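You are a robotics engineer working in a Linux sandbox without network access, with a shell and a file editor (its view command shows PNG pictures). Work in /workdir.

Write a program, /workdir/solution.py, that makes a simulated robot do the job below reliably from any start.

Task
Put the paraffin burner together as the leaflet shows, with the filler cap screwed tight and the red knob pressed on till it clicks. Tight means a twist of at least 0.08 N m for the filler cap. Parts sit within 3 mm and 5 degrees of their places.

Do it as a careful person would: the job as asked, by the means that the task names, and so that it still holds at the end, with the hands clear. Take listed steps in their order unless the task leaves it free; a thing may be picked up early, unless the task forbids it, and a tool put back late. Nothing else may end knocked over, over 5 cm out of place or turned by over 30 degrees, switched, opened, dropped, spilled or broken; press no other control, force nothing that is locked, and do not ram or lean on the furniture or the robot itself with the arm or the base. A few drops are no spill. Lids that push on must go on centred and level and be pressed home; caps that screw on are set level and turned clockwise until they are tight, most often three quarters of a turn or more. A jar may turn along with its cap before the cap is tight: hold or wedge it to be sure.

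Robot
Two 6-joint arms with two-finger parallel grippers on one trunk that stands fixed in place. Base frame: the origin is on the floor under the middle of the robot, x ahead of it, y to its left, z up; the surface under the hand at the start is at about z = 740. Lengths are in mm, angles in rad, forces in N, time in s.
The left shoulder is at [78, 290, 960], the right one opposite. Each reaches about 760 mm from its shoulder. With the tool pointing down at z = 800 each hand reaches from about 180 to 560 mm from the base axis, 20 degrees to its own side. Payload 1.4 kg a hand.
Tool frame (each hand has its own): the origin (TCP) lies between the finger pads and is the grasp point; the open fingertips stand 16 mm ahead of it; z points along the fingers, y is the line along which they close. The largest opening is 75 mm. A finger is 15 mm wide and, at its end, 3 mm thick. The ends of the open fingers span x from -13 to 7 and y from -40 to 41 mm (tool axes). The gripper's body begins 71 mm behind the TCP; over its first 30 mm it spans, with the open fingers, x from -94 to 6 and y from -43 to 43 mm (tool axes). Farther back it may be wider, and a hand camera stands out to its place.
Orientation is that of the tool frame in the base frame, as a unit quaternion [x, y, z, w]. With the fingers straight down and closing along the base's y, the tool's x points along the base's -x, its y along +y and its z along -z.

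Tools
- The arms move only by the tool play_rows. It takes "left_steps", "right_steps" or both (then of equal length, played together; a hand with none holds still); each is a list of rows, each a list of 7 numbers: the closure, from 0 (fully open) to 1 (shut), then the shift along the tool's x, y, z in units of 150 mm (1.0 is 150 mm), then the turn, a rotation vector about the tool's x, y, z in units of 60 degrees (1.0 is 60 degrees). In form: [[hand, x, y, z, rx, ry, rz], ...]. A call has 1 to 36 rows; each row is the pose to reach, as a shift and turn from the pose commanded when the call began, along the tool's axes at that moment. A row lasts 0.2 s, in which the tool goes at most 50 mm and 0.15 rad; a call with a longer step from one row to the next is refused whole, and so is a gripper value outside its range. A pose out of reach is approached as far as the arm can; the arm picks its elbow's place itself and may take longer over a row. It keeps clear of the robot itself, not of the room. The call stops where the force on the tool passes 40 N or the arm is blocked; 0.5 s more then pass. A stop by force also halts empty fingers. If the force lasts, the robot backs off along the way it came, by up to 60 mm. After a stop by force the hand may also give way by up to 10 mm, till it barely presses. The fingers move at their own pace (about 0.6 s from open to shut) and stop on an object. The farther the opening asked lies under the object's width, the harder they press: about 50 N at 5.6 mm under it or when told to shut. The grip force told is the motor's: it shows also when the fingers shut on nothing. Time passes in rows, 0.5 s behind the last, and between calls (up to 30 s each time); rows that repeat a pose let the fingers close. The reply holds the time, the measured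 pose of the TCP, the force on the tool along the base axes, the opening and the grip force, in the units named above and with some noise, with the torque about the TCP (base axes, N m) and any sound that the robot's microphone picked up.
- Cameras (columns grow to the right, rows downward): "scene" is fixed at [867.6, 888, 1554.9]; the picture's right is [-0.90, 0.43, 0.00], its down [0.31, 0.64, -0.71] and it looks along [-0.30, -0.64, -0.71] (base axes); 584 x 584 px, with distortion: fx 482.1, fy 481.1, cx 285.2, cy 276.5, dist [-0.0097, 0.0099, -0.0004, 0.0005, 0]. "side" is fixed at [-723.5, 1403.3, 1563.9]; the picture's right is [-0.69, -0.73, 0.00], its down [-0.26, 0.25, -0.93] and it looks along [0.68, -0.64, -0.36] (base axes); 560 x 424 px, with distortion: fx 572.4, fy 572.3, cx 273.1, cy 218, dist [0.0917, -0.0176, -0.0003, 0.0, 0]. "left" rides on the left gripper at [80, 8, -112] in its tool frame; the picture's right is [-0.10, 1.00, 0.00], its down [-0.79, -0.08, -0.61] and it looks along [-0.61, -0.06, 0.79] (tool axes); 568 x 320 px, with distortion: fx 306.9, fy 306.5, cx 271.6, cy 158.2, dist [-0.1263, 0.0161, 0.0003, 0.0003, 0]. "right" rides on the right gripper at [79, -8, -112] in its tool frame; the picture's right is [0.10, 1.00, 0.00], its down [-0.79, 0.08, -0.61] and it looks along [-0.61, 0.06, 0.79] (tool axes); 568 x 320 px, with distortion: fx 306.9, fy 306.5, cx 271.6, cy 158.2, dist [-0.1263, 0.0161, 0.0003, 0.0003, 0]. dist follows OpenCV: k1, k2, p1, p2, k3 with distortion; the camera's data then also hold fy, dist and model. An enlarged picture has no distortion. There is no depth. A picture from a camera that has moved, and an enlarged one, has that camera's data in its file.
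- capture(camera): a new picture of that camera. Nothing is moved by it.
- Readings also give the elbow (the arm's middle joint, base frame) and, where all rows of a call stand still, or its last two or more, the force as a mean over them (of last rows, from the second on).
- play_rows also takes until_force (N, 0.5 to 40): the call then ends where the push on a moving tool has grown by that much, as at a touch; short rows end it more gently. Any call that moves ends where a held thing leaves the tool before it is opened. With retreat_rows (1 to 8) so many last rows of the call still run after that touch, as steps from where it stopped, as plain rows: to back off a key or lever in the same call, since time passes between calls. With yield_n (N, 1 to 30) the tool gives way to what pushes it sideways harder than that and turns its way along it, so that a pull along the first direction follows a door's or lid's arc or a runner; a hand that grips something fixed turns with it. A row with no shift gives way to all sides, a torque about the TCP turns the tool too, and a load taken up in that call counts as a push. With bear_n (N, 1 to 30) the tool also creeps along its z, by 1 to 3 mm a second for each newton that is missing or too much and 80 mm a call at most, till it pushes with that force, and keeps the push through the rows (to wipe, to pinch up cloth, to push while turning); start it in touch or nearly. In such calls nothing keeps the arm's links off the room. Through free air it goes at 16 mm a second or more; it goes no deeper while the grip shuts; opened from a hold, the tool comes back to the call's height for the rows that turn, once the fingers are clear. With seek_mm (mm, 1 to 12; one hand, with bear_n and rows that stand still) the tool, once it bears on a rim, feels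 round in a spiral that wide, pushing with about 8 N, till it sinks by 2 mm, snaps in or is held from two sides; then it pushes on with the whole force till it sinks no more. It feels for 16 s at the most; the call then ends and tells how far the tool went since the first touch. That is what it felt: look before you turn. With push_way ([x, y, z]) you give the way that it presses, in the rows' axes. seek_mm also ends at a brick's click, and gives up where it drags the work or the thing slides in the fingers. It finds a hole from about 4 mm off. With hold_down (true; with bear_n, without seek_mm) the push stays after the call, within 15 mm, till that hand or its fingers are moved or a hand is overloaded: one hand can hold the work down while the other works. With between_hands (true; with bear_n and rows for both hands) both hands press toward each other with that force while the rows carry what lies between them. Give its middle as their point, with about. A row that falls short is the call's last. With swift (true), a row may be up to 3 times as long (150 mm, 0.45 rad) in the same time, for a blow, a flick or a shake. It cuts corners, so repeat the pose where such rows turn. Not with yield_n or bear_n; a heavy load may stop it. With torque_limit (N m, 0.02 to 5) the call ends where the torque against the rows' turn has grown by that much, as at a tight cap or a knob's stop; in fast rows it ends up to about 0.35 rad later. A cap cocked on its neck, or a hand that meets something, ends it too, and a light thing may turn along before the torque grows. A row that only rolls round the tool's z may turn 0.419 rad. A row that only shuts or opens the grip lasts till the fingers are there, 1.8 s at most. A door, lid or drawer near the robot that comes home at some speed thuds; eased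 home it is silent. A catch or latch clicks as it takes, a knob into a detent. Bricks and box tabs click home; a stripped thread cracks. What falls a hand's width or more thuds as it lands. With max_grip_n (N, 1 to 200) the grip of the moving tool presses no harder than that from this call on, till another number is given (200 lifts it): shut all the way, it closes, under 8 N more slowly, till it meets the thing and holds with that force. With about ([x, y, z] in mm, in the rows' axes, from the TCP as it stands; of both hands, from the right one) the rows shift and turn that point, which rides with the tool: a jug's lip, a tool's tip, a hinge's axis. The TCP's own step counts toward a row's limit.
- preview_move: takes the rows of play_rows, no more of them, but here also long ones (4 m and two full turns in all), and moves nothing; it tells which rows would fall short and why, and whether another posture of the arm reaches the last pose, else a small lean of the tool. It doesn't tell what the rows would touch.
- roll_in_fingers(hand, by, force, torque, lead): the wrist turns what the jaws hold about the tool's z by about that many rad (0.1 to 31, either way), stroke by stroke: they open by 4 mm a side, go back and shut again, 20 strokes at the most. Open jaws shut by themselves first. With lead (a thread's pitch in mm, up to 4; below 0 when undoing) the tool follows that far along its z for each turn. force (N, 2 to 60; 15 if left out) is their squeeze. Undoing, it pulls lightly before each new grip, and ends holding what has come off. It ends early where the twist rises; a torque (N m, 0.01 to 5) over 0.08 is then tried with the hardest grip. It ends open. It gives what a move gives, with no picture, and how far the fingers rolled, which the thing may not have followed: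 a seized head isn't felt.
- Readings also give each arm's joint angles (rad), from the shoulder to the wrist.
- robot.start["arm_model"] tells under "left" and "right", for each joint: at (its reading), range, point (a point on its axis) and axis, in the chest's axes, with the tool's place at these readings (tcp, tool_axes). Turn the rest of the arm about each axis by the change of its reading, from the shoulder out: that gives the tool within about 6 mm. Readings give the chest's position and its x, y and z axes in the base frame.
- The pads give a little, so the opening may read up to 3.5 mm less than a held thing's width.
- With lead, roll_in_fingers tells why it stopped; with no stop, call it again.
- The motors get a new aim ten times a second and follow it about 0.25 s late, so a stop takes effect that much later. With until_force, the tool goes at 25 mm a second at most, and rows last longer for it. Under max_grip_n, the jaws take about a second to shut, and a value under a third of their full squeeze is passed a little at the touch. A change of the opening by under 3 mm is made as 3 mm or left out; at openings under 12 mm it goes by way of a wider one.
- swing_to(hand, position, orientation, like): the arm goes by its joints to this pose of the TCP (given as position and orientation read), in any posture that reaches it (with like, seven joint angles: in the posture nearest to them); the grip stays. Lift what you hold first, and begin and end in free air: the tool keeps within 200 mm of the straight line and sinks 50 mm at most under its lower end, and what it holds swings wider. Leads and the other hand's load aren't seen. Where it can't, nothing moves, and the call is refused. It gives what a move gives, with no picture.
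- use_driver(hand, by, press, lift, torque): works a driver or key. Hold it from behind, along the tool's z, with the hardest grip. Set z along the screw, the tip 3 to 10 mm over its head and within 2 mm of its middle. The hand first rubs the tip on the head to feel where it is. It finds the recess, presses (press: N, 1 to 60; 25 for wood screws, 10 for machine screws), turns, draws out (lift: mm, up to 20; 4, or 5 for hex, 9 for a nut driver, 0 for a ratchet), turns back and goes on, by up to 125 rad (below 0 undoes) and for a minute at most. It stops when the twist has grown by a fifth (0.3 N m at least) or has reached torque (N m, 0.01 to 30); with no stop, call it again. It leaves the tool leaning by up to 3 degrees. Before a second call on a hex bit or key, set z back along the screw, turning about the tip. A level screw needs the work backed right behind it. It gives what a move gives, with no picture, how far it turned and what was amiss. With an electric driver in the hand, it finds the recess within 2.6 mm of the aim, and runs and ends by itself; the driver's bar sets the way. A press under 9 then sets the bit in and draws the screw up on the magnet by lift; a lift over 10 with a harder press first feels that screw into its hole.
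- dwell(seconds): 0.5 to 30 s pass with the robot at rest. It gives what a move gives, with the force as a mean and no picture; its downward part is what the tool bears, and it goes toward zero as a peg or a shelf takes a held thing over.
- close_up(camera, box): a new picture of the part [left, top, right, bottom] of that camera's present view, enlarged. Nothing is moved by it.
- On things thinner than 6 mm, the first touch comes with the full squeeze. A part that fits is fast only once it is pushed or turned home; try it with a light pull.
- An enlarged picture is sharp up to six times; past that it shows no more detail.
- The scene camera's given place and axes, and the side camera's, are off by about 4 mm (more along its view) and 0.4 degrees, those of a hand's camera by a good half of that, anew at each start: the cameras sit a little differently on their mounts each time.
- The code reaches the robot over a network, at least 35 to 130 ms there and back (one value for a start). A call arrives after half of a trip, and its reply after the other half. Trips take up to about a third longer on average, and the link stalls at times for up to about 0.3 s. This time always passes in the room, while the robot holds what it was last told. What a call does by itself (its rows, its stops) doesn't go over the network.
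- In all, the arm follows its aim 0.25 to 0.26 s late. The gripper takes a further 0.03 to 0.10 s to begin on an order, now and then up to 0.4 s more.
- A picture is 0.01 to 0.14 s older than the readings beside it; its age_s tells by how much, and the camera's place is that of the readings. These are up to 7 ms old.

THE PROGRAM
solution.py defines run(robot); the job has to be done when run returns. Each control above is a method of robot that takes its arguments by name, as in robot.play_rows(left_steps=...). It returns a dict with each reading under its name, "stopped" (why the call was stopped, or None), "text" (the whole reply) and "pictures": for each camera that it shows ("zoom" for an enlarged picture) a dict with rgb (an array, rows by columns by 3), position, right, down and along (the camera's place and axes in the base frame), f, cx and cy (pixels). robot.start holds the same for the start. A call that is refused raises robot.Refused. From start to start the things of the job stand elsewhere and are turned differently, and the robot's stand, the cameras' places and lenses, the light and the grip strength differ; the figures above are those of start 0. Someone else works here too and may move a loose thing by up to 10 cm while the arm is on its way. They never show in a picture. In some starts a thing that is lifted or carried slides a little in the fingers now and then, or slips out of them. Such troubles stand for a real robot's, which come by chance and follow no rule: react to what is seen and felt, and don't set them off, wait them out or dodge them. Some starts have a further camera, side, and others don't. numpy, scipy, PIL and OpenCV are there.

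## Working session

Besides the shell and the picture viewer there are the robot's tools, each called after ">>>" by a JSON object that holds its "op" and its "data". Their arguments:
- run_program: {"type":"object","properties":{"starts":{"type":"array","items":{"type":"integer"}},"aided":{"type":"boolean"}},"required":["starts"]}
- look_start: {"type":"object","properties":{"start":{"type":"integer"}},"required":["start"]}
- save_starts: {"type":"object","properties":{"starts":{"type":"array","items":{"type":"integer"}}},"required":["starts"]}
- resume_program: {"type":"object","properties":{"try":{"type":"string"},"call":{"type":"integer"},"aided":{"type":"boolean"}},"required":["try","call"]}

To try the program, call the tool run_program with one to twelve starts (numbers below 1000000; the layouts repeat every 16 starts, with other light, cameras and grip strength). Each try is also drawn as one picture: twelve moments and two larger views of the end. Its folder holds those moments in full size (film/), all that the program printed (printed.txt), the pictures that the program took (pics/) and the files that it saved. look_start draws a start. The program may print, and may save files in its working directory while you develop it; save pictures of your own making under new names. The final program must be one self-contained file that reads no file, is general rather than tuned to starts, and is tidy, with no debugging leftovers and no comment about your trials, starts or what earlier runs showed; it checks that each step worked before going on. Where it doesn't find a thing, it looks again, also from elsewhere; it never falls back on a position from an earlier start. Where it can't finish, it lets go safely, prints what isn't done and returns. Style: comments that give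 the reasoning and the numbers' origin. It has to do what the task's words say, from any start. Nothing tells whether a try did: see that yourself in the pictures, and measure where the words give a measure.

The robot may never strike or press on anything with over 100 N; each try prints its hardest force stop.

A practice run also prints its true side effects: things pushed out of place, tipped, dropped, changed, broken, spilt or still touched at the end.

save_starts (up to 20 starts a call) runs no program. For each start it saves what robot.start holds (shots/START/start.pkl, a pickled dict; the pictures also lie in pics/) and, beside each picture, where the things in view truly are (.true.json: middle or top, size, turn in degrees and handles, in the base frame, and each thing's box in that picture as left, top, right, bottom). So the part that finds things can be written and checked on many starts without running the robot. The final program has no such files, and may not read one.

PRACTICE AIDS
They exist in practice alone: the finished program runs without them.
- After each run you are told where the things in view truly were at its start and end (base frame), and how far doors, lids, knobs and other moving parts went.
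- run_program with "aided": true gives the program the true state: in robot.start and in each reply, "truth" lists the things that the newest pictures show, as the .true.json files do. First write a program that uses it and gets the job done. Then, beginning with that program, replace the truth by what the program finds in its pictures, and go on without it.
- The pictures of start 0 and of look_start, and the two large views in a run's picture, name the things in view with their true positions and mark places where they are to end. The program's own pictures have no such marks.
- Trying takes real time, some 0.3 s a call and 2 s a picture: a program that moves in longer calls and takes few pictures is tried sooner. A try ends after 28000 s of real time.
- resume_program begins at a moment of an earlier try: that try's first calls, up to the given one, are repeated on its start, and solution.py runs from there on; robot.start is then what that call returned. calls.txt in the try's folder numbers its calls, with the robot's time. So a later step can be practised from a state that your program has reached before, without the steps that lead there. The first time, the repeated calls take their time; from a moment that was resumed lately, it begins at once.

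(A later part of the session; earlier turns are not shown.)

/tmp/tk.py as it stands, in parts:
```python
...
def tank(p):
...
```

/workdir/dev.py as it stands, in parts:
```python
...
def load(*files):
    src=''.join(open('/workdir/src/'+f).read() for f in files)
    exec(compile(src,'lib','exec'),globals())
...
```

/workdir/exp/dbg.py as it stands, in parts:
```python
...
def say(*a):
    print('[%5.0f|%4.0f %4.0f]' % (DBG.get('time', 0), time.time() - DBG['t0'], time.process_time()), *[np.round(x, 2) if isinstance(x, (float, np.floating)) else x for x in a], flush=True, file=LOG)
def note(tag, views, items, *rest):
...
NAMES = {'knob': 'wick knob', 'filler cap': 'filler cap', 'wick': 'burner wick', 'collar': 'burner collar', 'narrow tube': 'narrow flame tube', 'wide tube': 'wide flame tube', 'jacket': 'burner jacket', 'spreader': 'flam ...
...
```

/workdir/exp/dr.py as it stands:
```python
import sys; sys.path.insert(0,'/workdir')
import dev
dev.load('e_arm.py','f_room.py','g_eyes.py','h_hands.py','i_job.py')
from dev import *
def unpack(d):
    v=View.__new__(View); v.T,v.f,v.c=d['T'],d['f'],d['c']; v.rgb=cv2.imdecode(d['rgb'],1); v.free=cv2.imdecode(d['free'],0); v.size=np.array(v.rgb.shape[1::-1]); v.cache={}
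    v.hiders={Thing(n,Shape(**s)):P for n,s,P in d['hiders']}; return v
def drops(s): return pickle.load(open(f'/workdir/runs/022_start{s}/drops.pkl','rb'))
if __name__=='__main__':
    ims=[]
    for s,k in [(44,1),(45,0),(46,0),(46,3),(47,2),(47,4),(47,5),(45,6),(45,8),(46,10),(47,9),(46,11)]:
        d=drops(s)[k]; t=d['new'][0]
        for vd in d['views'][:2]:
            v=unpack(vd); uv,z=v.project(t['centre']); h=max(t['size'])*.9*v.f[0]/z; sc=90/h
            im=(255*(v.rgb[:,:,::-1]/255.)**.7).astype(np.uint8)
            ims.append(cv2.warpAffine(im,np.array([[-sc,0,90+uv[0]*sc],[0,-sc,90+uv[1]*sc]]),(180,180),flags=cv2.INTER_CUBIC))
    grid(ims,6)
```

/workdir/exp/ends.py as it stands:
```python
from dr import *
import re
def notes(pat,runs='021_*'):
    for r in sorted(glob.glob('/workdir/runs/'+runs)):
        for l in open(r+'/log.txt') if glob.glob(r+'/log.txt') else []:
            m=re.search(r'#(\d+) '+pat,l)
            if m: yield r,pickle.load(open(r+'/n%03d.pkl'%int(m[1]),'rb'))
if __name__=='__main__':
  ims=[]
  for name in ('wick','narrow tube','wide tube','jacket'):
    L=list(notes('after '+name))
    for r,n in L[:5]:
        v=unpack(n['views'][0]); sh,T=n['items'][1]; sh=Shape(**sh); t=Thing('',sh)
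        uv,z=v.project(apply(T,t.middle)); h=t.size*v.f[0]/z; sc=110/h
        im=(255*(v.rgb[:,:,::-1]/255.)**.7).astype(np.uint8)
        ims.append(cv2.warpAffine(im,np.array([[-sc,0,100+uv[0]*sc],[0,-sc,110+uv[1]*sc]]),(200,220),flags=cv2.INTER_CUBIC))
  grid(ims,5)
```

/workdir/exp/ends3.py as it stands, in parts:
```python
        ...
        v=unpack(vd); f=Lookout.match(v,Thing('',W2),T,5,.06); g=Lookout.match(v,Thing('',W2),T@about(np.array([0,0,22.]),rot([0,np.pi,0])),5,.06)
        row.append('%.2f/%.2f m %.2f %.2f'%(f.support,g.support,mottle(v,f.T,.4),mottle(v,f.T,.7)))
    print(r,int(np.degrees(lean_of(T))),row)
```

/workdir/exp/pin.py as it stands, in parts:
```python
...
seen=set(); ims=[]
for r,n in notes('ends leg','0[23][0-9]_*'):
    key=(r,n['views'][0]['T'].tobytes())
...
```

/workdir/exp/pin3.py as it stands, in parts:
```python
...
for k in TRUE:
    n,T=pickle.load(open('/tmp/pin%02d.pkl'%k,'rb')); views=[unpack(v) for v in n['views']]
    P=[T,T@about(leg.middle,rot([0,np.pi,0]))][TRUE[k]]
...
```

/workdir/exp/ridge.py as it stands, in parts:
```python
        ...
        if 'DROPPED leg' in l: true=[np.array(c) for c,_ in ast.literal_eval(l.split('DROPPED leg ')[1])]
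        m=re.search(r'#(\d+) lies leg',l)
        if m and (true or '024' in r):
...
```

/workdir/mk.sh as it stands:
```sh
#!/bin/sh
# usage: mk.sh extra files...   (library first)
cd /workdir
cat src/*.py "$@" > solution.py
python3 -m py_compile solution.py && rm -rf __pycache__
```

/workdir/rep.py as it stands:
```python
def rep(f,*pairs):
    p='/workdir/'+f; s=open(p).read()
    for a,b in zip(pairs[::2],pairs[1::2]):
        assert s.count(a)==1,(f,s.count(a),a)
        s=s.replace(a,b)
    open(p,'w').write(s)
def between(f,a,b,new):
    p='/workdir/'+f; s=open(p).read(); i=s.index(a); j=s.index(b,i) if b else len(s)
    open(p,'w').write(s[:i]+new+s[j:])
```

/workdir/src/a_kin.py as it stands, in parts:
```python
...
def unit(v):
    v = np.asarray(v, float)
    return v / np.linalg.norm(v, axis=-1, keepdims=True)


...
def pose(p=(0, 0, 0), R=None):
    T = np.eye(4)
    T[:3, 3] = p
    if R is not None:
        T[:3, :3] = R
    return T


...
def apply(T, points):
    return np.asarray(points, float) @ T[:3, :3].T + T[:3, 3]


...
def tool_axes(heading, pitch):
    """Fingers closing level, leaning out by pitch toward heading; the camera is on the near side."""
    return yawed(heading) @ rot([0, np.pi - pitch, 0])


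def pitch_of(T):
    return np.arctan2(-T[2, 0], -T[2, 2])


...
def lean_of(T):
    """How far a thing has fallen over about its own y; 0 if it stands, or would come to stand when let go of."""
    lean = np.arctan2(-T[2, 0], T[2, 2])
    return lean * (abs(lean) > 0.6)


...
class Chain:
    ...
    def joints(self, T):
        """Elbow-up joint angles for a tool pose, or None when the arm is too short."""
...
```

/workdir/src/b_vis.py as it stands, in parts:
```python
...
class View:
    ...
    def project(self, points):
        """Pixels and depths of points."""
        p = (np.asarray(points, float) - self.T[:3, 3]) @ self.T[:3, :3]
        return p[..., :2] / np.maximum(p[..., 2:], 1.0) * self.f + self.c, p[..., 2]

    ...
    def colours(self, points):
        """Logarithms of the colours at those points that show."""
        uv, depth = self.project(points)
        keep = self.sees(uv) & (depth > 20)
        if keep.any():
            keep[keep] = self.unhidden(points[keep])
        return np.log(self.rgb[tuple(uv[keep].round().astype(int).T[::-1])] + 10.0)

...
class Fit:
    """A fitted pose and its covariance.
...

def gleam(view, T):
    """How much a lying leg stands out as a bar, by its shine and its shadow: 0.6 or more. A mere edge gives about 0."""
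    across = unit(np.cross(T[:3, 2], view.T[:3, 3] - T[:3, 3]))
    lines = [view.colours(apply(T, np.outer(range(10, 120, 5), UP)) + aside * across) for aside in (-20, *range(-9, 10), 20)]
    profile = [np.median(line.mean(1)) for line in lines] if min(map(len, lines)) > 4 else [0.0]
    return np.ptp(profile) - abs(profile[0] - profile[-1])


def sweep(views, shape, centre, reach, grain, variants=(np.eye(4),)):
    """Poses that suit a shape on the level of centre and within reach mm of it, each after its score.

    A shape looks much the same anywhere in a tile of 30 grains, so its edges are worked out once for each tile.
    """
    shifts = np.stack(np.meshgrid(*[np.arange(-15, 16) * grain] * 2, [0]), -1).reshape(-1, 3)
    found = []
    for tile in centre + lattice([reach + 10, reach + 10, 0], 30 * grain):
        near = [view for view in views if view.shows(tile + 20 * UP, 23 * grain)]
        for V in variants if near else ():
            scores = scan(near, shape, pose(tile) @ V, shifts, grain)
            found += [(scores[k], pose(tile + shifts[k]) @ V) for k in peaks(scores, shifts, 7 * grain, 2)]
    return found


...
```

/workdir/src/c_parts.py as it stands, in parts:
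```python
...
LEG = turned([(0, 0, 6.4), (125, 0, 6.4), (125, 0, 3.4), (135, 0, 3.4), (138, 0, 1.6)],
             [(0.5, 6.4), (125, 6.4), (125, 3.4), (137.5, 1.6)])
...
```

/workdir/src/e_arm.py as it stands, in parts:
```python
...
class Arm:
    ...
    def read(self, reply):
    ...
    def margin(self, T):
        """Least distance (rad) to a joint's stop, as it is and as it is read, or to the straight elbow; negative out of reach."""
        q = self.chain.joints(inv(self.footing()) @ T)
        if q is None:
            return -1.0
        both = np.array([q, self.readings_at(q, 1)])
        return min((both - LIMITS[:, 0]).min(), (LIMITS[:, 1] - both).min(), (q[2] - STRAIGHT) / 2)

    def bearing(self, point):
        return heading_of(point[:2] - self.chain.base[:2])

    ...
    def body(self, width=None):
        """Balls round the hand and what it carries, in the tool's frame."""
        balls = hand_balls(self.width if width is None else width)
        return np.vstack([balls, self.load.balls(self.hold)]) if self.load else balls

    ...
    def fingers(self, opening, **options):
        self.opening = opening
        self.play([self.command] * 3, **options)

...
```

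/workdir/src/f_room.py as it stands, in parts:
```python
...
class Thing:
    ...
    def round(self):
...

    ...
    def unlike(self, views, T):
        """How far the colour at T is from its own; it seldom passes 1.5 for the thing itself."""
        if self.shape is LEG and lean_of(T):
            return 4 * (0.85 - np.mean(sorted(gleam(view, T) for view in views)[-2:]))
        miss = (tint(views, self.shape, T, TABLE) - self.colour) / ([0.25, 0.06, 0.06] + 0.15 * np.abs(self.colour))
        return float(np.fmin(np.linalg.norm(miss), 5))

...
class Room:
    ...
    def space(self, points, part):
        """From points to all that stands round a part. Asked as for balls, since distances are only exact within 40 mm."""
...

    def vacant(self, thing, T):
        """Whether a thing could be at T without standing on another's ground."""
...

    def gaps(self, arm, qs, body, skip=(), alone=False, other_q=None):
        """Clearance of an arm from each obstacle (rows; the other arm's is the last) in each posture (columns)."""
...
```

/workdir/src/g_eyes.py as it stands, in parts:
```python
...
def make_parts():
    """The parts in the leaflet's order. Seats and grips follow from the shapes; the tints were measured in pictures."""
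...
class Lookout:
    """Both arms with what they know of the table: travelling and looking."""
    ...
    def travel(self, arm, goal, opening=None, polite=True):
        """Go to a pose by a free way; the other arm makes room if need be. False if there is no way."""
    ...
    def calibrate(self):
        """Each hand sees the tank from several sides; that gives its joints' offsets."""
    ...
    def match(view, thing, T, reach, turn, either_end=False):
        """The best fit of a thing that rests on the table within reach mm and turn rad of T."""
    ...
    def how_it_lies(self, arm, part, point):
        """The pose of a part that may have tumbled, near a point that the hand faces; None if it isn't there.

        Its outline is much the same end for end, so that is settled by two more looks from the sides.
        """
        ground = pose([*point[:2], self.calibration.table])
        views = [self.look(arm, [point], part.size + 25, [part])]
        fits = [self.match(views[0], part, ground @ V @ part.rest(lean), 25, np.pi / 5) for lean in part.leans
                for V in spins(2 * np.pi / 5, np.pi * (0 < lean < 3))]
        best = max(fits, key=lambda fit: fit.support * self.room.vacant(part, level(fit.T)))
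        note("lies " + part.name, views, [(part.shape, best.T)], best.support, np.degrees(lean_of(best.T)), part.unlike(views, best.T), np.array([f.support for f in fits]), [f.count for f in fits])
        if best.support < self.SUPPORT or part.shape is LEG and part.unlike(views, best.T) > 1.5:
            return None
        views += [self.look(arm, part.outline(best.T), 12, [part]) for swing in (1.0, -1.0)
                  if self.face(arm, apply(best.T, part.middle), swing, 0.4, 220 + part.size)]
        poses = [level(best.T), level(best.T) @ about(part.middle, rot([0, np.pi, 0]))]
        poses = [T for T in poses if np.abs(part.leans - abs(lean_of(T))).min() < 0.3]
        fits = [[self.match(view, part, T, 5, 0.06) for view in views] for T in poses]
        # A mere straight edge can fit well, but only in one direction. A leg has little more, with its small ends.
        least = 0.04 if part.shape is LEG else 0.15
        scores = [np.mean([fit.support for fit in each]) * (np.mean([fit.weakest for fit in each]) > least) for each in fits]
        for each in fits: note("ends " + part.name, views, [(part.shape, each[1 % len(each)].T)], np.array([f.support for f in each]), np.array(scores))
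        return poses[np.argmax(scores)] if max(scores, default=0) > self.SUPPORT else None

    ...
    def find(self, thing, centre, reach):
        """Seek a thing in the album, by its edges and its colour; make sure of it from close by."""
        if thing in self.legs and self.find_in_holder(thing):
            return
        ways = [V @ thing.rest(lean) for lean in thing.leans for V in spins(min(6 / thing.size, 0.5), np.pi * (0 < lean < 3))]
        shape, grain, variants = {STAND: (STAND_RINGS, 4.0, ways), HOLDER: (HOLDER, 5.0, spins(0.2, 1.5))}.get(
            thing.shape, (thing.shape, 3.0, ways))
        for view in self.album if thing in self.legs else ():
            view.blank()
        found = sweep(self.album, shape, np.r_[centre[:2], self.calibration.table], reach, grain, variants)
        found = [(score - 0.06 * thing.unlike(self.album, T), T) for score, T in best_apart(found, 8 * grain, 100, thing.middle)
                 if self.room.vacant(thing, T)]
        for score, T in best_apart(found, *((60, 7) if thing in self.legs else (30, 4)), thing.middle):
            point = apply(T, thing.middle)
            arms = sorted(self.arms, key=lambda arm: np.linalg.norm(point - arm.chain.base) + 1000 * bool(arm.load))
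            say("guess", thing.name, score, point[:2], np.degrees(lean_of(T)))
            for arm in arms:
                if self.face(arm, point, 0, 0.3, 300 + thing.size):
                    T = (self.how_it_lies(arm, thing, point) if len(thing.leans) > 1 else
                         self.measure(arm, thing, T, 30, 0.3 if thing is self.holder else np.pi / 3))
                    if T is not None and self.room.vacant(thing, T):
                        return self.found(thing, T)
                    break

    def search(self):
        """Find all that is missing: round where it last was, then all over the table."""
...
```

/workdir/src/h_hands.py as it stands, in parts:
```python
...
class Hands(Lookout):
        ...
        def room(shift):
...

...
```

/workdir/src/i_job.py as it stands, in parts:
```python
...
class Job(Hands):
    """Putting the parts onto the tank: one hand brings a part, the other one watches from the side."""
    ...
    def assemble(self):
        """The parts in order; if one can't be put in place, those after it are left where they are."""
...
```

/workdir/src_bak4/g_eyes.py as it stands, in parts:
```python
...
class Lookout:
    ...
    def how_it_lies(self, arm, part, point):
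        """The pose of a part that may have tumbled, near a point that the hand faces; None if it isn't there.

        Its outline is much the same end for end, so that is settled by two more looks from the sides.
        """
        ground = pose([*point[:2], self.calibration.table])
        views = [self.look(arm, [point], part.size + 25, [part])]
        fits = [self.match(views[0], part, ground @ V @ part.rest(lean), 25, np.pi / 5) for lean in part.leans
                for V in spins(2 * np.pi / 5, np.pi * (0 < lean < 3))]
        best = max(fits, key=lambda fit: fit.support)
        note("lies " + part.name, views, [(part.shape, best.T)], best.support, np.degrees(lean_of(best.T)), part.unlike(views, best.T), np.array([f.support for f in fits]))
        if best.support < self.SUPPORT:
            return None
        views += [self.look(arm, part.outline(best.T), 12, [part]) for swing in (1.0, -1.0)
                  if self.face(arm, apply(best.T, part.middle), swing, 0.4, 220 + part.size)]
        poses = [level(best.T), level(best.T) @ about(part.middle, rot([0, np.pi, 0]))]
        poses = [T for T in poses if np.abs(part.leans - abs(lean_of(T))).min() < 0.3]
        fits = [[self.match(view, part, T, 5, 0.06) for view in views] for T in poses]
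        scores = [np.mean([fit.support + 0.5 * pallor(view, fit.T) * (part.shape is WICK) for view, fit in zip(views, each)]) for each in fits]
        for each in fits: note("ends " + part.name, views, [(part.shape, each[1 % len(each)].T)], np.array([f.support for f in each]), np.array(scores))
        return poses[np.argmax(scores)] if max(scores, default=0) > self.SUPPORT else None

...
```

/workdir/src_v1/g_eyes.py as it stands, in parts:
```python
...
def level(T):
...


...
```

View /workdir/v/a.png

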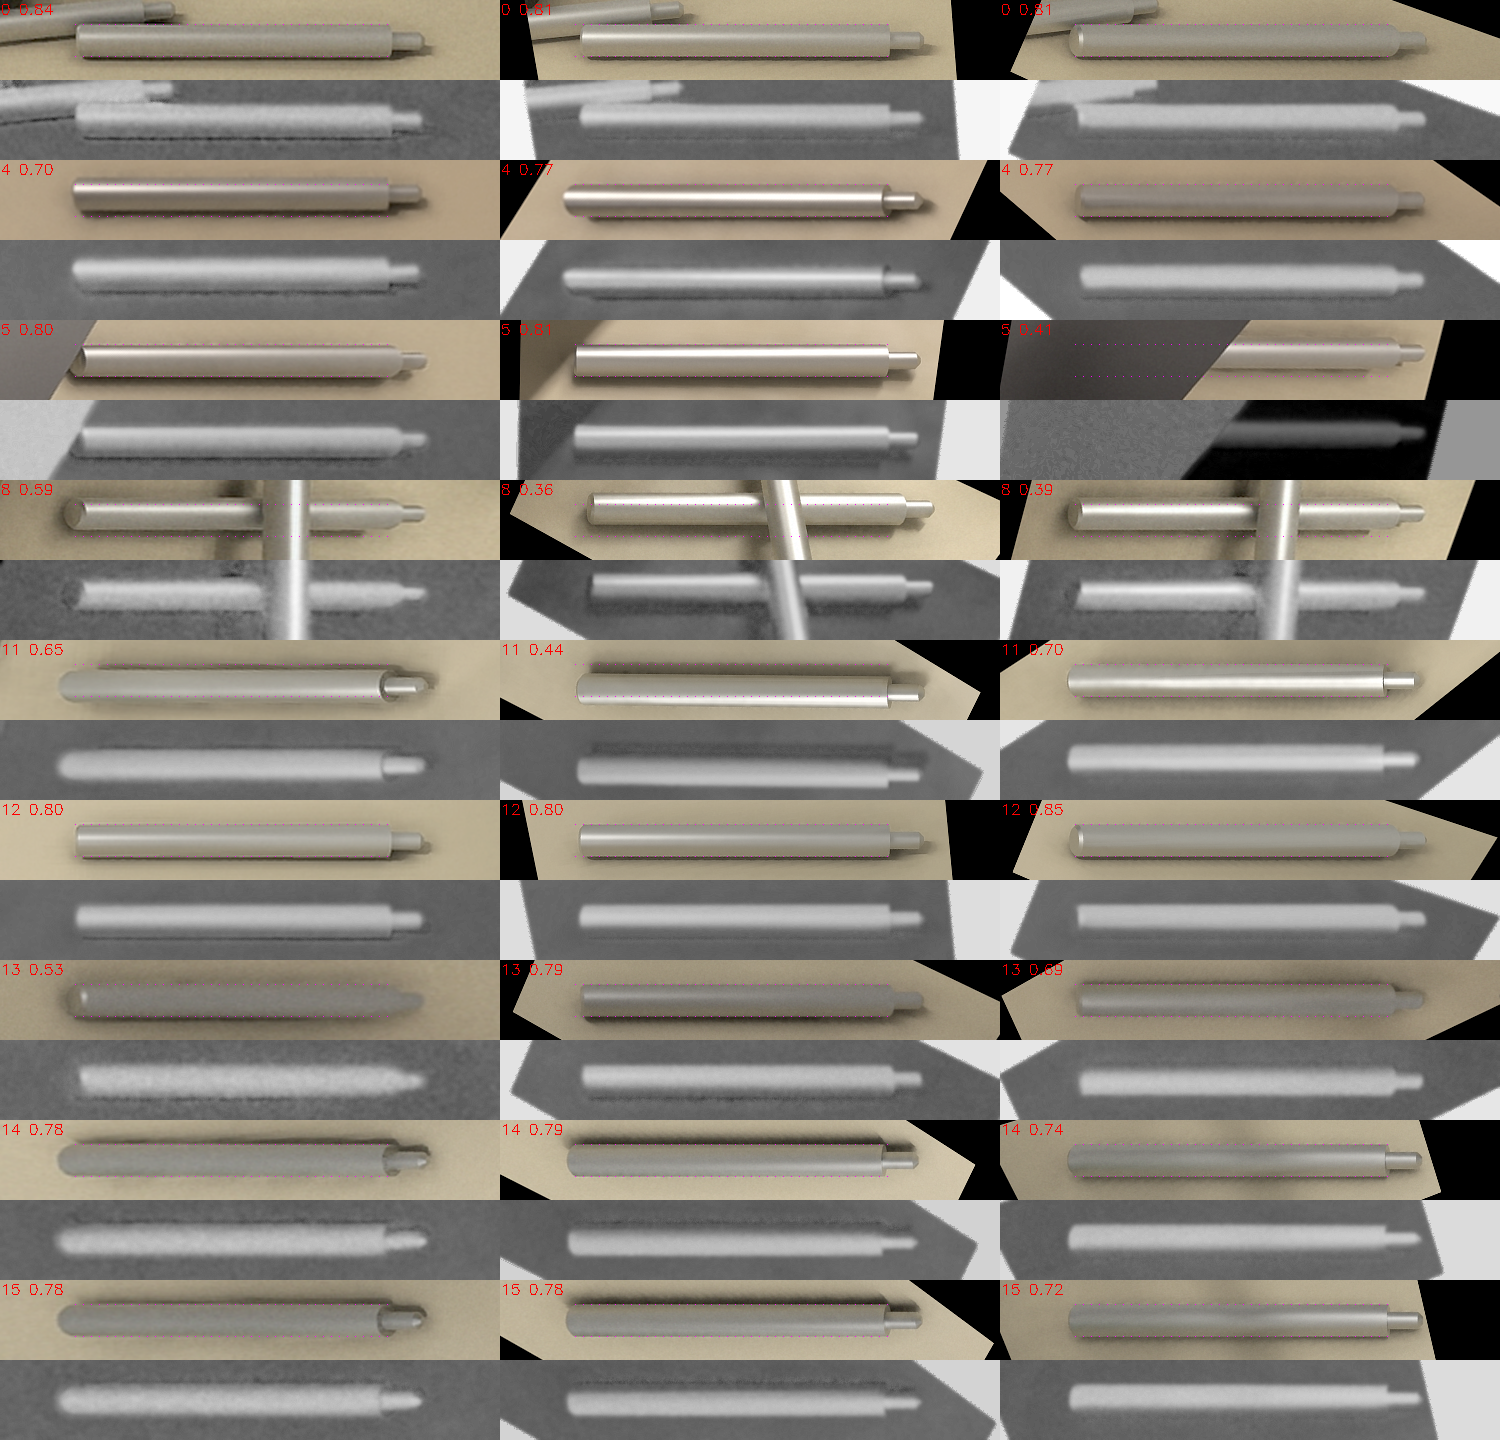

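```bash
cd /workdir/exp && cat > pin4.py <<'EOF'
from ends import *
leg=[p for p in make_parts() if p.name=='leg'][0]
def blueness(view, T, along, aside):
    across = unit(np.cross(T[:3, 2], view.T[:3, 3] - T[:3, 3]))
    along, aside = np.meshgrid(along, aside)
    return view.colours(T[:3, 3] + np.outer(along, T[:3, 2]) + np.outer(aside, across)) @ [-1, 0, 1]
def gleam2(view, T):
    shaft = range(10, 120, 5)
    own = [blueness(view, T, shaft, aside) for aside in range(-4, 5, 2)]
    around = [blueness(view, T, *where) for where in ((shaft, -16), (shaft, 16), (range(-28, -18), 0), (range(156, 166), 0))]
    own, around = ([np.percentile(line, share) for line in lines if len(line) > 4] for lines, share in ((own, 25), (around, 50)))
    return max(own) - max(around) if own and around else 0
def pinned(view, T):
    table, steel = np.percentile(np.r_[0,blueness(view, T, range(10, 120, 5), range(-12, 13))], [25, 85])
    def width(s):
        b = blueness(view, T, s, range(-10, 11))
        return (b > (table + steel) / 2).sum() * (len(b) == 21)
    return [sum(2 < width(s) < 8 for s in range(end - 22, end + 22)) for end in (0, 138)]
if __name__=='__main__':
  TRUE={0:0,4:1,5:0,8:0,11:1,12:0,13:0,14:1,15:1}
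  for k in sorted(range(16),key=lambda k:k not in TRUE):
    n,T=pickle.load(open('/tmp/pin%02d.pkl'%k,'rb')); views=[unpack(v) for v in n['views']]
    F=[Lookout.match(v,leg,T,5,.06).T for v in views]
    print(k,TRUE.get(k),np.round([gleam2(v,f) for v,f in zip(views,F)],2),np.round([gleam2(v,T) for v in views],2),np.array([pinned(v,f) for v,f in zip(views,F)]).tolist(),np.array([pinned(v,T) for v in views]).tolist())
  res=[]
  for r,n in notes('lies leg','0[23][0-9]_*'):
    T=n['items'][0][1]
    if not lean_of(T) or n['rest'][0]<.32: continue
    v=unpack(n['views'][0]); g=gleam2(v,T); uv=v.project(apply(T,[[0,0,69]]))[0]
    im=cv2.resize(cv2.getRectSubPix(v.rgb[:,:,::-1].copy(),(300,300),tuple(map(float,uv[0]))),(150,150),interpolation=cv2.INTER_AREA); cv2.putText(im,'%.2f %.2f'%(g,gleam(v,T)),(3,14),0,.5,(0,0,255),2)
    res.append((g,im))
  res.sort(key=lambda x:-x[0]); print(len(res),np.round([g for g,_ in res[:70]],2))
  ims=[im for _,im in res[:50]]
  cv2.imwrite('/workdir/v/a.png',np.vstack([np.hstack(ims[k:k+10]) for k in range(0,len(ims),10)]))
EOF
python3 pin4.py
```

```text
0 0 [0.21 0.25 0.21] [0.21 0.24 0.19] [[23, 12], [17, 12], [16, 10]] [[23, 13], [18, 12], [0, 11]]
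4 1 [0.22 0.24 0.05] [0.22 0.25 0.23] [[12, 2], [15, 21], [22, 21]] [[12, 2], [14, 18], [10, 1]]
5 0 [0.23 0.25 0.25] [0.23 0.25 0.25] [[0, 10], [1, 13], [0, 10]] [[0, 10], [1, 11], [0, 11]]
8 0 [0.24 0.21 0.3 ] [0.24 0.19 0.27] [[2, 11], [8, 11], [1, 11]] [[2, 11], [4, 11], [2, 11]]
11 1 [0.22 0.14 0.26] [0.22 0.2  0.25] [[17, 3], [12, 1], [14, 1]] [[17, 3], [12, 1], [14, 1]]
12 0 [0.21 0.23 0.22] [0.21 0.24 0.22] [[1, 12], [1, 12], [1, 10]] [[1, 12], [2, 13], [1, 11]]
13 0 [0.21 0.22 0.22] [0.21 0.21 0.21] [[0, 9], [2, 10], [1, 11]] [[1, 9], [1, 11], [1, 10]]
14 1 [0.21 0.21 0.22] [0.21 0.21 0.22] [[16, 2], [15, 1], [13, 1]] [[16, 2], [12, 1], [14, 1]]
15 1 [0.21 0.2  0.23] [0.21 0.2  0.24] [[15, 2], [14, 1], [13, 0]] [[15, 2], [14, 1], [12, 1]]
1 None [-0.28  0.   -0.28] [-0.27 -0.23 -0.29] [[9, 0], [0, 0], [1, 5]] [[0, 0], [0, 1], [0, 6]]
2 None [-0.27 -0.28 -0.26] [-0.27 -0.27 -0.28] [[0, 17], [0, 11], [0, 8]] [[0, 17], [0, 9], [0, 8]]
3 None [-0.23 -0.2  -0.23] [-0.23 -0.2  -0.23] [[44, 24], [38, 33], [35, 15]] [[44, 24], [35, 37], [36, 14]]
6 None [ 0.  -0.1 -0.1] [ 0.   -0.11 -0.06] [[0, 0], [27, 30], [0, 0]] [[0, 0], [25, 17], [0, 0]]
7 None [-0.17 -0.05 -0.03] [-0.18 -0.01 -0.  ] [[30, 11], [0, 0], [0, 0]] [[26, 10], [0, 0], [0, 0]]
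9 None [-0.01 -0.07 -0.04] [-0.04 -0.04 -0.05] [[1, 0], [5, 0], [9, 0]] [[0, 0], [10, 0], [7, 0]]
10 None [ 0.04  0.1  -0.01] [ 0.04  0.11 -0.01] [[5, 29], [10, 0], [10, 0]] [[4, 27], [5, 1], [3, 0]]
137 [ 0.27  0.26  0.25  0.25  0.25  0.24  0.24  0.24  0.24  0.24  0.24  0.24  0.23  0.23  0.23  0.22  0.22  0.22  0.22  0.22  0.21  0.21  0.21  0.21  0.21  0.21  0.21  0.21  0.21  0.21  0.21  0.21  0.21
  0.2   0.2   0.2   0.2   0.2   0.19  0.19  0.19  0.18  0.17  0.1   0.04  0.04  0.03  0.03  0.03  0.03  0.02  0.01  0.01  0.    0.    0.    0.    0.    0.    0.    0.    0.    0.    0.   -0.   -0.
 -0.   -0.01 -0.01 -0.01]
```

View /workdir/v/a.png

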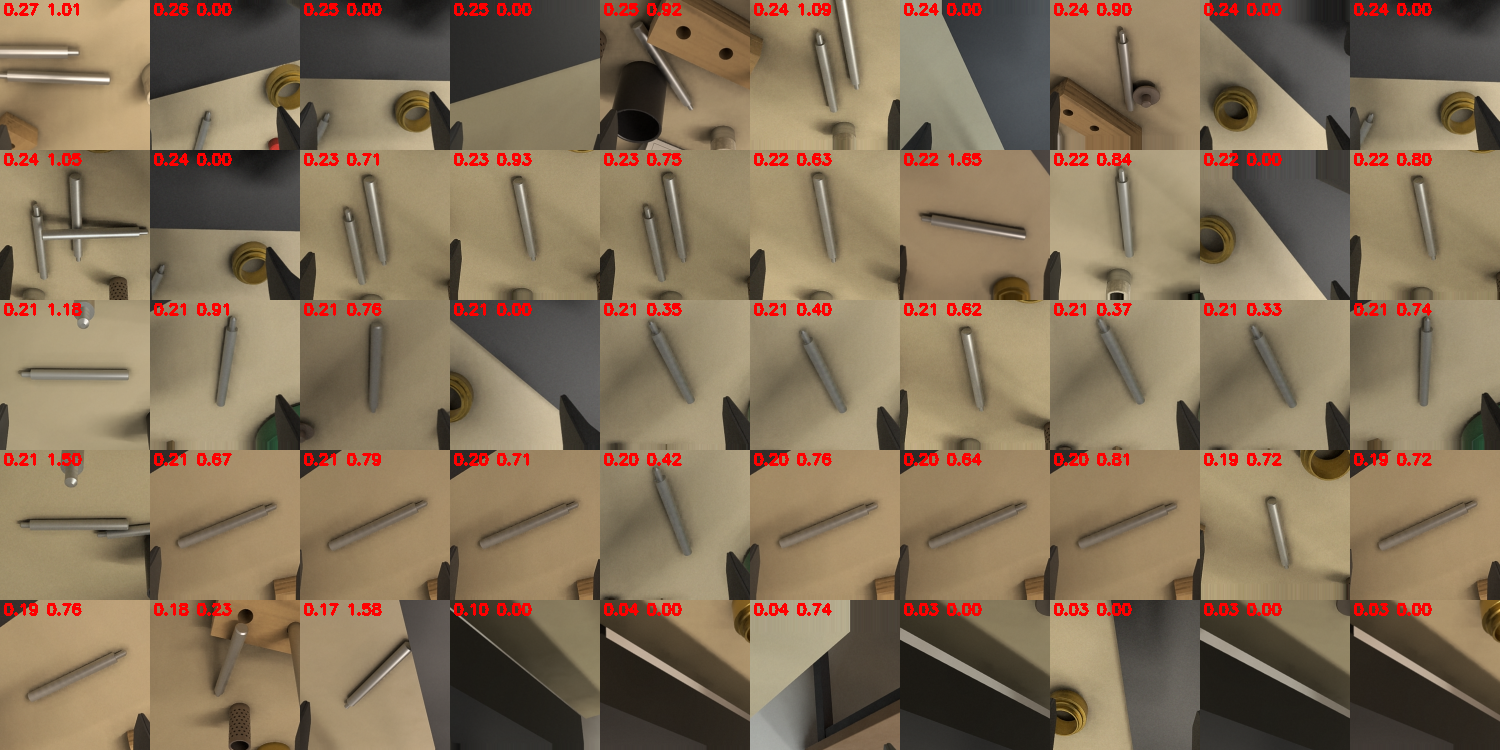

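```bash
cd /workdir && cp -r src src_bak7 && python3 - <<'EOF'
from rep import *
s=open('src/b_vis.py').read()
a=s.index('def gleam(view, T):'); b=s.index('def sweep(')
s=s[:a]+'''def blueness(view, T, along, aside):
    """Blue less red, as logarithms, at so many mm along and beside the axis of T."""
    along, aside = np.meshgrid(along, aside)
    across = unit(np.cross(T[:3, 2], view.T[:3, 3] - T[:3, 3]))
    return view.colours(T[:3, 3] + np.outer(along, T[:3, 2]) + np.outer(aside, across)) @ [-1, 0, 1]


def gleam(view, T):
    """How much bluer a lying leg is than all round it: 0.2 in any light, as it mirrors the room. A mere edge gives 0."""
    shaft = range(10, 120, 5)
    own, sides = ([blueness(view, T, shaft, aside) for aside in asides] for asides in (range(-4, 5, 2), (-16, 16)))
    ends = [blueness(view, T, range(beyond, beyond + 10), 0) for beyond in (-28, 156)]
    if min(map(len, own + sides)) < 5:
        return 0.0
    return max(np.percentile(line, 25) for line in own) - max(np.median(line) for line in sides + ends if len(line) > 4)


def taper(view, T):
    """For how many mm more a lying leg shows at half its width at the top than at the foot: 10, or -10 if T has it reversed."""
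    cuts = {along: blueness(view, T, along, range(-9, 10)) for along in range(-22, 160)}
    table = np.percentile(np.concatenate([[0], *cuts.values()]), 25)
    widths = np.array([np.maximum(cut - table, 0).sum() * (len(cut) == 19) for cut in cuts.values()])
    thin = np.abs(widths / (np.percentile(widths, 65) + 1e-6) - 0.5) < 0.2
    return int(thin[-44:].sum() - thin[:44].sum())


'''+s[b:]
s=s.replace('''    cuts = {along: blueness(view, T, along, range(-9, 10)) for along in range(-22, 160)}
    table = np.percentile(np.concatenate([[0], *cuts.values()]), 25)
    widths = np.array([np.maximum(cut - table, 0).sum() * (len(cut) == 19) for cut in cuts.values()])''','''    cuts = [blueness(view, T, along, range(-9, 10)) for along in range(-22, 160)]
    table = np.percentile(np.concatenate([[0], *cuts]), 25)
    widths = np.array([np.maximum(cut - table, 0).sum() * (len(cut) == 19) for cut in cuts])''')
open('src/b_vis.py','w').write(s)
EOF
cd exp && cat > pin5.py <<'EOF'
from ends import *
leg=[p for p in make_parts() if p.name=='leg'][0]
TRUE={0:0,4:1,5:0,8:0,11:1,12:0,13:0,14:1,15:1}
for k in sorted(range(16),key=lambda k:k not in TRUE):
    n,T=pickle.load(open('/tmp/pin%02d.pkl'%k,'rb')); views=[unpack(v) for v in n['views']]
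    print(k,TRUE.get(k),np.round([gleam(v,T) for v in views],2),[taper(v,T) for v in views],[taper(v,Lookout.match(v,leg,T,5,.06).T) for v in views])
print(np.round(sorted([gleam(unpack(n['views'][0]),n['items'][0][1]) for r,n in notes('lies leg','0[23][0-9]_*') if lean_of(n['items'][0][1]) and n['rest'][0]>.32])[::-1][:45],2))
EOF
python3 pin5.py
```

```text
0 0 [0.21 0.24 0.19] [-11, -4, 5] [-11, -5, -6]
4 1 [0.22 0.25 0.23] [-9, -12, -9] [-9, -13, -9]
5 0 [0.23 0.25 0.25] [9, 7, 9] [9, 10, 10]
8 0 [0.24 0.19 0.27] [8, 10, 8] [7, 10, 9]
11 1 [0.22 0.2  0.25] [-14, -13, -13] [-15, -8, -12]
12 0 [0.21 0.24 0.22] [10, 11, 10] [10, 11, 9]
13 0 [0.21 0.21 0.21] [8, 10, 8] [8, 9, 10]
14 1 [0.21 0.21 0.22] [-13, -13, -12] [-13, -13, -13]
15 1 [0.21 0.2  0.24] [-11, -13, -12] [-11, -14, -13]
1 None [0. 0. 0.] [0, 0, 0] [0, 0, 0]
2 None [-0.27 -0.27 -0.28] [17, 5, 6] [17, 7, 4]
3 None [-0.23 -0.2  -0.23] [-22, -35, -23] [-22, -23, -22]
6 None [ 0.   -0.11  0.  ] [0, 1, 0] [0, 2, 0]
7 None [-0.18  0.    0.  ] [0, 0, 0] [0, 0, 0]
9 None [-0.04 -0.04 -0.05] [-39, -35, -36] [-36, -37, -37]
10 None [ 0.04  0.11 -0.01] [4, -6, -3] [2, -9, -9]
[0.27 0.25 0.24 0.24 0.24 0.23 0.23 0.23 0.22 0.22 0.22 0.22 0.21 0.21 0.21 0.21 0.21 0.21 0.21 0.21 0.21 0.21 0.21 0.21 0.2  0.2  0.2  0.2  0.2  0.19 0.19 0.19 0.18 0.17 0.04 0.   0.   0.   0.
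 0.   0.   0.   0.   0.   0.  ]
```

```bash
cd /workdir && python3 - <<'EOF'
from rep import *
rep('src/f_room.py','return 4 * (0.85 - np.mean(sorted(gleam(view, T) for view in views)[-2:]))','return 15 * abs(0.2 - np.mean(sorted(min(gleam(view, T), 0.2) for view in views)[-2:]))')
rep('src/f_room.py','return 15 * abs(0.2 - np.mean(sorted(min(gleam(view, T), 0.2) for view in views)[-2:]))','return max(3 - 15 * np.mean(sorted(gleam(view, T) for view in views)[-2:]), 0)')
rep('src/g_eyes.py',
'''        best = max(fits, key=lambda fit: fit.support * self.room.vacant(part, level(fit.T)))
''','''        fits = [fit for fit in fits if self.room.vacant(part, level(fit.T))
                and (part.shape is not LEG or part.unlike(views, fit.T) < 1.5)]
        best = max(fits, key=lambda fit: fit.support, default=Fit(ground))
''',
'''        if best.support < self.SUPPORT or part.shape is LEG and part.unlike(views, best.T) > 1.5:
''','''        if best.support < self.SUPPORT:
''',
'''        poses = [T for T in poses if np.abs(part.leans''','''        if part.shape is LEG and lean_of(best.T):
            return poses[sum(taper(view, best.T) for view in views) < 0]
        poses = [T for T in poses if np.abs(part.leans''',
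'''        if part.shape is LEG and lean_of(best.T):
''','''        if part.shape is LEG and lean_of(best.T):
            note("taper leg", views, [(part.shape, best.T)], [taper(view, best.T) for view in views], np.array([gleam(view, best.T) for view in views]))
''',
'''say("guess", thing.name, score, point[:2], np.degrees(lean_of(T)))''','''say("guess", thing.name, score, point[:2], np.degrees(lean_of(T)), thing.unlike(self.album, T))''')
EOF
sed -n '/def how_it_lies/,/def found/p' src/g_eyes.py | grep -v note
cat > exp/e16.py <<'EOF'

# practice only: legs alone; each falls out of the fingers once on its way, and the ordinary loop has to cope
def run(robot):
    job = Job(robot); seed = int(robot.start['left_position'][0] * 10 + robot.start['left_position'][1] * 100); rng = np.random.default_rng(abs(seed))
    job.calibrate()
    job.search()
    def tr(): return [(t['centre'], t['tilt']) for t in robot.capture(camera='scene').get('truth', []) if t['name'] == NAMES['leg'] and t['centre'][2] != 819][:3]
    take, dropped = job.take, []
    def taking(arm, part, hold):
        take(arm, part, hold)
        say('TAKEN', tr())
        if part not in dropped:
            dropped.append(part)
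            for _ in range(30):
                u = rng.uniform(.2, .7); p = (1 - u) * arm.T[:3, 3] + u * job.tank.T[:3, 3] + rng.normal(0, 40, 3); p[2] = rng.uniform(900, 960)
                G = pose(p, tool_axes(arm.bearing(p), pitch_of(arm.T) + rng.normal(0, .15)))
                if job.room.space(np.array([[*p[:2], 760]]), part)[0] > 25 and arm.margin(G) > .03 and job.room.gaps(arm, [arm.joints(G)], arm.body(), alone=True).min() > 15 and job.travel(arm, G): break
            arm.fingers(part.opening); robot.dwell(seconds=2); arm.fingers(0)
            say('DROPPED', tr())
    job.take = taking
    job.parts = job.legs
    job.calibrate = lambda: None
    job.assemble()
    say('RESULT', [p.done for p in job.parts], tr())
EOF
./mk.sh exp/dbg.py exp/e16.py
```

```text
    def how_it_lies(self, arm, part, point):
        """The pose of a part that may have tumbled, near a point that the hand faces; None if it isn't there.

        Its outline is much the same end for end, so that is settled by two more looks from the sides.
        """
        ground = pose([*point[:2], self.calibration.table])
        views = [self.look(arm, [point], part.size + 25, [part])]
        fits = [self.match(views[0], part, ground @ V @ part.rest(lean), 25, np.pi / 5) for lean in part.leans
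                for V in spins(2 * np.pi / 5, np.pi * (0 < lean < 3))]
        fits = [fit for fit in fits if self.room.vacant(part, level(fit.T))
                and (part.shape is not LEG or part.unlike(views, fit.T) < 1.5)]
        best = max(fits, key=lambda fit: fit.support, default=Fit(ground))
        if best.support < self.SUPPORT:
            return None
        views += [self.look(arm, part.outline(best.T), 12, [part]) for swing in (1.0, -1.0)
                  if self.face(arm, apply(best.T, part.middle), swing, 0.4, 220 + part.size)]
        poses = [level(best.T), level(best.T) @ about(part.middle, rot([0, np.pi, 0]))]
        if part.shape is LEG and lean_of(best.T):
            return poses[sum(taper(view, best.T) for view in views) < 0]
        poses = [T for T in poses if np.abs(part.leans - abs(lean_of(T))).min() < 0.3]
        fits = [[self.match(view, part, T, 5, 0.06) for view in views] for T in poses]
        # A mere straight edge can fit well, but only in one direction. A leg has little more, with its small ends.
        least = 0.04 if part.shape is LEG else 0.15
        scores = [np.mean([fit.support for fit in each]) * (np.mean([fit.weakest for fit in each]) > least) for each in fits]
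        return poses[np.argmax(scores)] if max(scores, default=0) > self.SUPPORT else None

    def found(self, thing, T):
```

>>> {"op": "run_program", "data": {"starts": [11,18,23,28], "aided": true}}

```text
start 11: the program ran to its end; ended at 1346 s after 459 calls; force stops 0; side effects: none; picture: runs/031_start11/film.png
truly, at the start (base frame, mm): paraffin burner tank middle [525.0, 197.0, 791.0], turned 113.0 degrees; burner wick middle [603.0, -13.0, 762.0], turned -132.0 degrees; burner collar middle [248.0, 289.0, 758.0], turned -56.0 degrees; narrow flame tube middle [527.0, -229.0, 773.0], turned -132.0 degrees; wide flame tube middle [644.0, 530.0, 780.0], turned -61.0 degrees; burner jacket middle [554.0, -157.0, 780.0], turned -85.0 degrees; flame spreader middle [363.0, -83.0, 754.0], turned 19.0 degrees; burner leg middle [457.0, -49.0, 819.0], turned -91.0 degrees; burner leg middle [456.0, -99.0, 819.0], turned -91.0 degrees; burner leg middle [455.0, -149.0, 819.0], turned -91.0 degrees; pot stand middle [367.0, 573.0, 753.0], turned 162.0 degrees; filler cap middle [533.0, 356.0, 749.0], turned -96.0 degrees; wick knob middle [354.0, 260.0, 749.0], turned 100.0 degrees
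truly, at the end (base frame, mm): paraffin burner tank middle [525.0, 197.0, 791.0], turned 113.0 degrees; burner wick middle [603.0, -13.0, 762.0], turned -132.0 degrees; burner collar middle [248.0, 289.0, 758.0], turned -56.0 degrees; narrow flame tube middle [527.0, -229.0, 773.0], turned -132.0 degrees; wide flame tube middle [644.0, 530.0, 780.0], turned -61.0 degrees; burner jacket middle [554.0, -157.0, 780.0], turned -85.0 degrees; flame spreader middle [363.0, -83.0, 754.0], turned 19.0 degrees; burner leg middle [585.0, 153.0, 864.0], turned -168.0 degrees; burner leg middle [534.0, 270.0, 864.0], turned -50.0 degrees; burner leg middle [458.0, 168.0, 864.0], turned -60.0 degrees; pot stand middle [367.0, 573.0, 753.0], turned 162.0 degrees; filler cap middle [533.0, 356.0, 749.0], turned -96.0 degrees; wick knob middle [354.0, 260.0, 749.0], turned 100.0 degrees; leg holder middle [455.0, -95.0, 756.0], turned -91.0 degrees; burner leaflet middle [782.0, 83.0, 873.0], turned -98.0 degrees
At the leg: the leg slipped out of the fingers.
At the leg: the leg isn't where it was.
At the leg: the leg slipped out of the fingers.
At the leg: the leg slipped out of the fingers.

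start 18: the program ran to its end; ended at 3601 s after 957 calls; force stops 0; side effects: none; picture: runs/031_start18/film.png
truly, at the start (base frame, mm): paraffin burner tank middle [503.0, 260.0, 791.0], turned -82.0 degrees; burner wick middle [517.0, -58.0, 762.0], turned 91.0 degrees; burner collar middle [280.0, -26.0, 758.0], turned 19.0 degrees; narrow flame tube middle [621.0, -186.0, 773.0], turned -85.0 degrees; wide flame tube middle [318.0, 357.0, 780.0], turned -165.0 degrees; burner jacket middle [269.0, 243.0, 780.0], turned -6.0 degrees; flame spreader middle [335.0, 138.0, 754.0], turned -174.0 degrees; burner leg middle [454.0, -82.0, 819.0], turned -90.0 degrees; burner leg middle [454.0, -132.0, 819.0], turned -90.0 degrees; burner leg middle [454.0, -182.0, 819.0], turned -90.0 degrees; pot stand middle [405.0, 540.0, 753.0], turned 174.0 degrees; filler cap middle [521.0, 52.0, 749.0], turned -94.0 degrees; wick knob middle [341.0, 233.0, 749.0], turned -79.0 degrees; leg holder middle [454.0, -132.0, 756.0], turned -90.0 degrees
truly, at the end (base frame, mm): paraffin burner tank middle [503.0, 260.0, 791.0], turned -82.0 degrees; burner wick middle [528.0, -133.0, 762.0], turned 59.0 degrees; burner collar middle [280.0, -26.0, 758.0], turned 19.0 degrees; narrow flame tube middle [621.0, -186.0, 773.0], turned -85.0 degrees; wide flame tube middle [318.0, 357.0, 780.0], turned -165.0 degrees; burner jacket middle [269.0, 243.0, 780.0], turned -6.0 degrees; flame spreader middle [335.0, 138.0, 754.0], turned -174.0 degrees; burner leg middle [577.0, 271.0, 864.0], turned -49.0 degrees; burner leg middle [421.0, -59.0, 746.0], turned -59.0 degrees; burner leg middle [476.0, 191.0, 864.0], turned -52.0 degrees; pot stand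 middle [405.0, 540.0, 753.0], turned 174.0 degrees; filler cap middle [534.0, 76.0, 749.0], turned -104.0 degrees; wick knob middle [341.0, 233.0, 749.0], turned -79.0 degrees; leg holder middle [454.0, -141.0, 756.0], turned -87.0 degrees
At the leg: the leg slipped out of the fingers.
At the leg: the leg slipped out of the fingers.
At the leg: the leg is nowhere to be seen.
At the leg: no hand could take the leg where it was.
At the leg: no hand could take the leg where it was.
At the leg: no hand could take the leg where it was.
At the leg: no hand could take the leg where it was.
At the leg: no hand could take the leg where it was.
At the leg: the leg is nowhere to be seen.

start 23: the program ran to its end; ended at 1564 s after 388 calls; force stops 0; side effects: none; picture: runs/031_start23/film.png
truly, at the start (base frame, mm): paraffin burner tank middle [571.0, 139.0, 791.0], turned -3.0 degrees; burner wick middle [667.0, -34.0, 762.0], turned 138.0 degrees; burner collar middle [573.0, -77.0, 758.0], turned 69.0 degrees; narrow flame tube middle [628.0, -198.0, 773.0], turned -48.0 degrees; wide flame tube middle [553.0, 301.0, 780.0], turned 158.0 degrees; burner jacket middle [424.0, -386.0, 780.0], turned -134.0 degrees; flame spreader middle [444.0, -78.0, 754.0], turned 30.0 degrees; burner leg middle [457.0, -176.0, 819.0], turned -112.0 degrees; burner leg middle [438.0, -222.0, 819.0], turned -112.0 degrees; burner leg middle [420.0, -269.0, 819.0], turned -112.0 degrees; pot stand middle [482.0, 492.0, 753.0], turned -137.0 degrees; filler cap middle [406.0, 11.0, 749.0], turned -140.0 degrees; wick knob middle [442.0, 277.0, 749.0], turned -11.0 degrees; leg holder middle [438.0, -222.0, 756.0], turned -112.0 degrees
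truly, at the end (base frame, mm): paraffin burner tank middle [571.0, 139.0, 791.0], turned -3.0 degrees; burner wick middle [667.0, -34.0, 762.0], turned 138.0 degrees; burner collar middle [574.0, -83.0, 758.0], turned 69.0 degrees; narrow flame tube middle [628.0, -198.0, 773.0], turned -48.0 degrees; wide flame tube middle [553.0, 301.0, 780.0], turned 158.0 degrees; burner jacket middle [424.0, -386.0, 780.0], turned -134.0 degrees; flame spreader middle [444.0, -78.0, 754.0], turned 30.0 degrees; burner leg middle [471.0, 71.0, 746.0], turned -106.0 degrees; burner leg middle [437.0, -221.0, 819.0], turned -111.0 degrees; burner leg middle [419.0, -268.0, 819.0], turned -111.0 degrees; pot stand middle [482.0, 492.0, 753.0], turned -137.0 degrees; filler cap middle [406.0, 11.0, 749.0], turned -140.0 degrees; wick knob middle [442.0, 277.0, 749.0], turned -11.0 degrees; leg holder middle [437.0, -221.0, 756.0], turned -111.0 degrees; burner leaflet middle [850.0, 151.0, 873.0], turned -84.0 degrees
At the leg: the leg slipped out of the fingers.
At the leg: no hand could take the leg where it was.
At the leg: no hand could take the leg where it was.
At the leg: no hand could take the leg where it was.
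At the leg: no hand could take the leg where it was.
At the leg: no hand could take the leg where it was.
At the leg: no hand could take the leg where it was.
At the leg: no hand could take the leg where it was.
At the leg: no hand could take the leg where it was.
At the leg: no hand could take the leg where it was.
At the leg: no hand could take the leg where it was.

start 28: the program ran to its end; ended at 1954 s after 590 calls; force stops 0; side effects: none; picture: runs/031_start28/film.png
truly, at the start (base frame, mm): paraffin burner tank middle [551.0, 160.0, 791.0], turned -88.0 degrees; burner wick middle [549.0, -336.0, 762.0], turned 97.0 degrees; burner collar middle [490.0, -66.0, 758.0], turned 60.0 degrees; narrow flame tube middle [577.0, -223.0, 773.0], turned 113.0 degrees; wide flame tube middle [687.0, 358.0, 780.0], turned -87.0 degrees; burner jacket middle [615.0, -78.0, 780.0], turned 51.0 degrees; flame spreader middle [460.0, 25.0, 754.0], turned 156.0 degrees; burner leg middle [452.0, -171.0, 819.0], turned -64.0 degrees; burner leg middle [474.0, -216.0, 819.0], turned -64.0 degrees; burner leg middle [496.0, -261.0, 819.0], turned -64.0 degrees; pot stand middle [563.0, 612.0, 753.0], turned 158.0 degrees; filler cap middle [431.0, 416.0, 749.0], turned 40.0 degrees; wick knob middle [377.0, 183.0, 749.0], turned -173.0 degrees; leg holder middle [474.0, -216.0, 756.0], turned -64.0 degrees
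truly, at the end (base frame, mm): paraffin burner tank middle [527.0, 209.0, 791.0], turned -88.0 degrees; burner wick middle [549.0, -336.0, 762.0], turned 97.0 degrees; burner collar middle [480.0, -67.0, 758.0], turned 60.0 degrees; narrow flame tube middle [577.0, -223.0, 773.0], turned 113.0 degrees; wide flame tube middle [687.0, 358.0, 780.0], turned -87.0 degrees; burner jacket middle [617.0, -79.0, 780.0], turned 51.0 degrees; flame spreader middle [460.0, 25.0, 754.0], turned 156.0 degrees; burner leg middle [601.0, 212.0, 865.0], turned 80.0 degrees; burner leg middle [542.0, -121.0, 746.0], turned -19.0 degrees; burner leg middle [494.0, -260.0, 819.0], turned -64.0 degrees; pot stand middle [563.0, 612.0, 753.0], turned 158.0 degrees; filler cap middle [431.0, 416.0, 749.0], turned 40.0 degrees; wick knob middle [377.0, 183.0, 749.0], turned -173.0 degrees; leg holder middle [472.0, -215.0, 756.0], turned -64.0 degrees
At the leg: the leg slipped out of the fingers.
At the leg: the leg isn't where it was.
At the leg: the tank isn't where it was.
At the leg: the leg slipped out of the fingers.
At the leg: no hand could take the leg where it was.
At the leg: no hand could take the leg where it was.
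At the leg: no hand could take the leg where it was.
At the leg: no hand could take the leg where it was.
At the leg: no hand could take the leg where it was.
At the leg: no hand could take the leg where it was.
At the leg: no hand could take the leg where it was.
At the leg: no hand could take the leg where it was.
At the leg: no hand could take the leg where it was.
```

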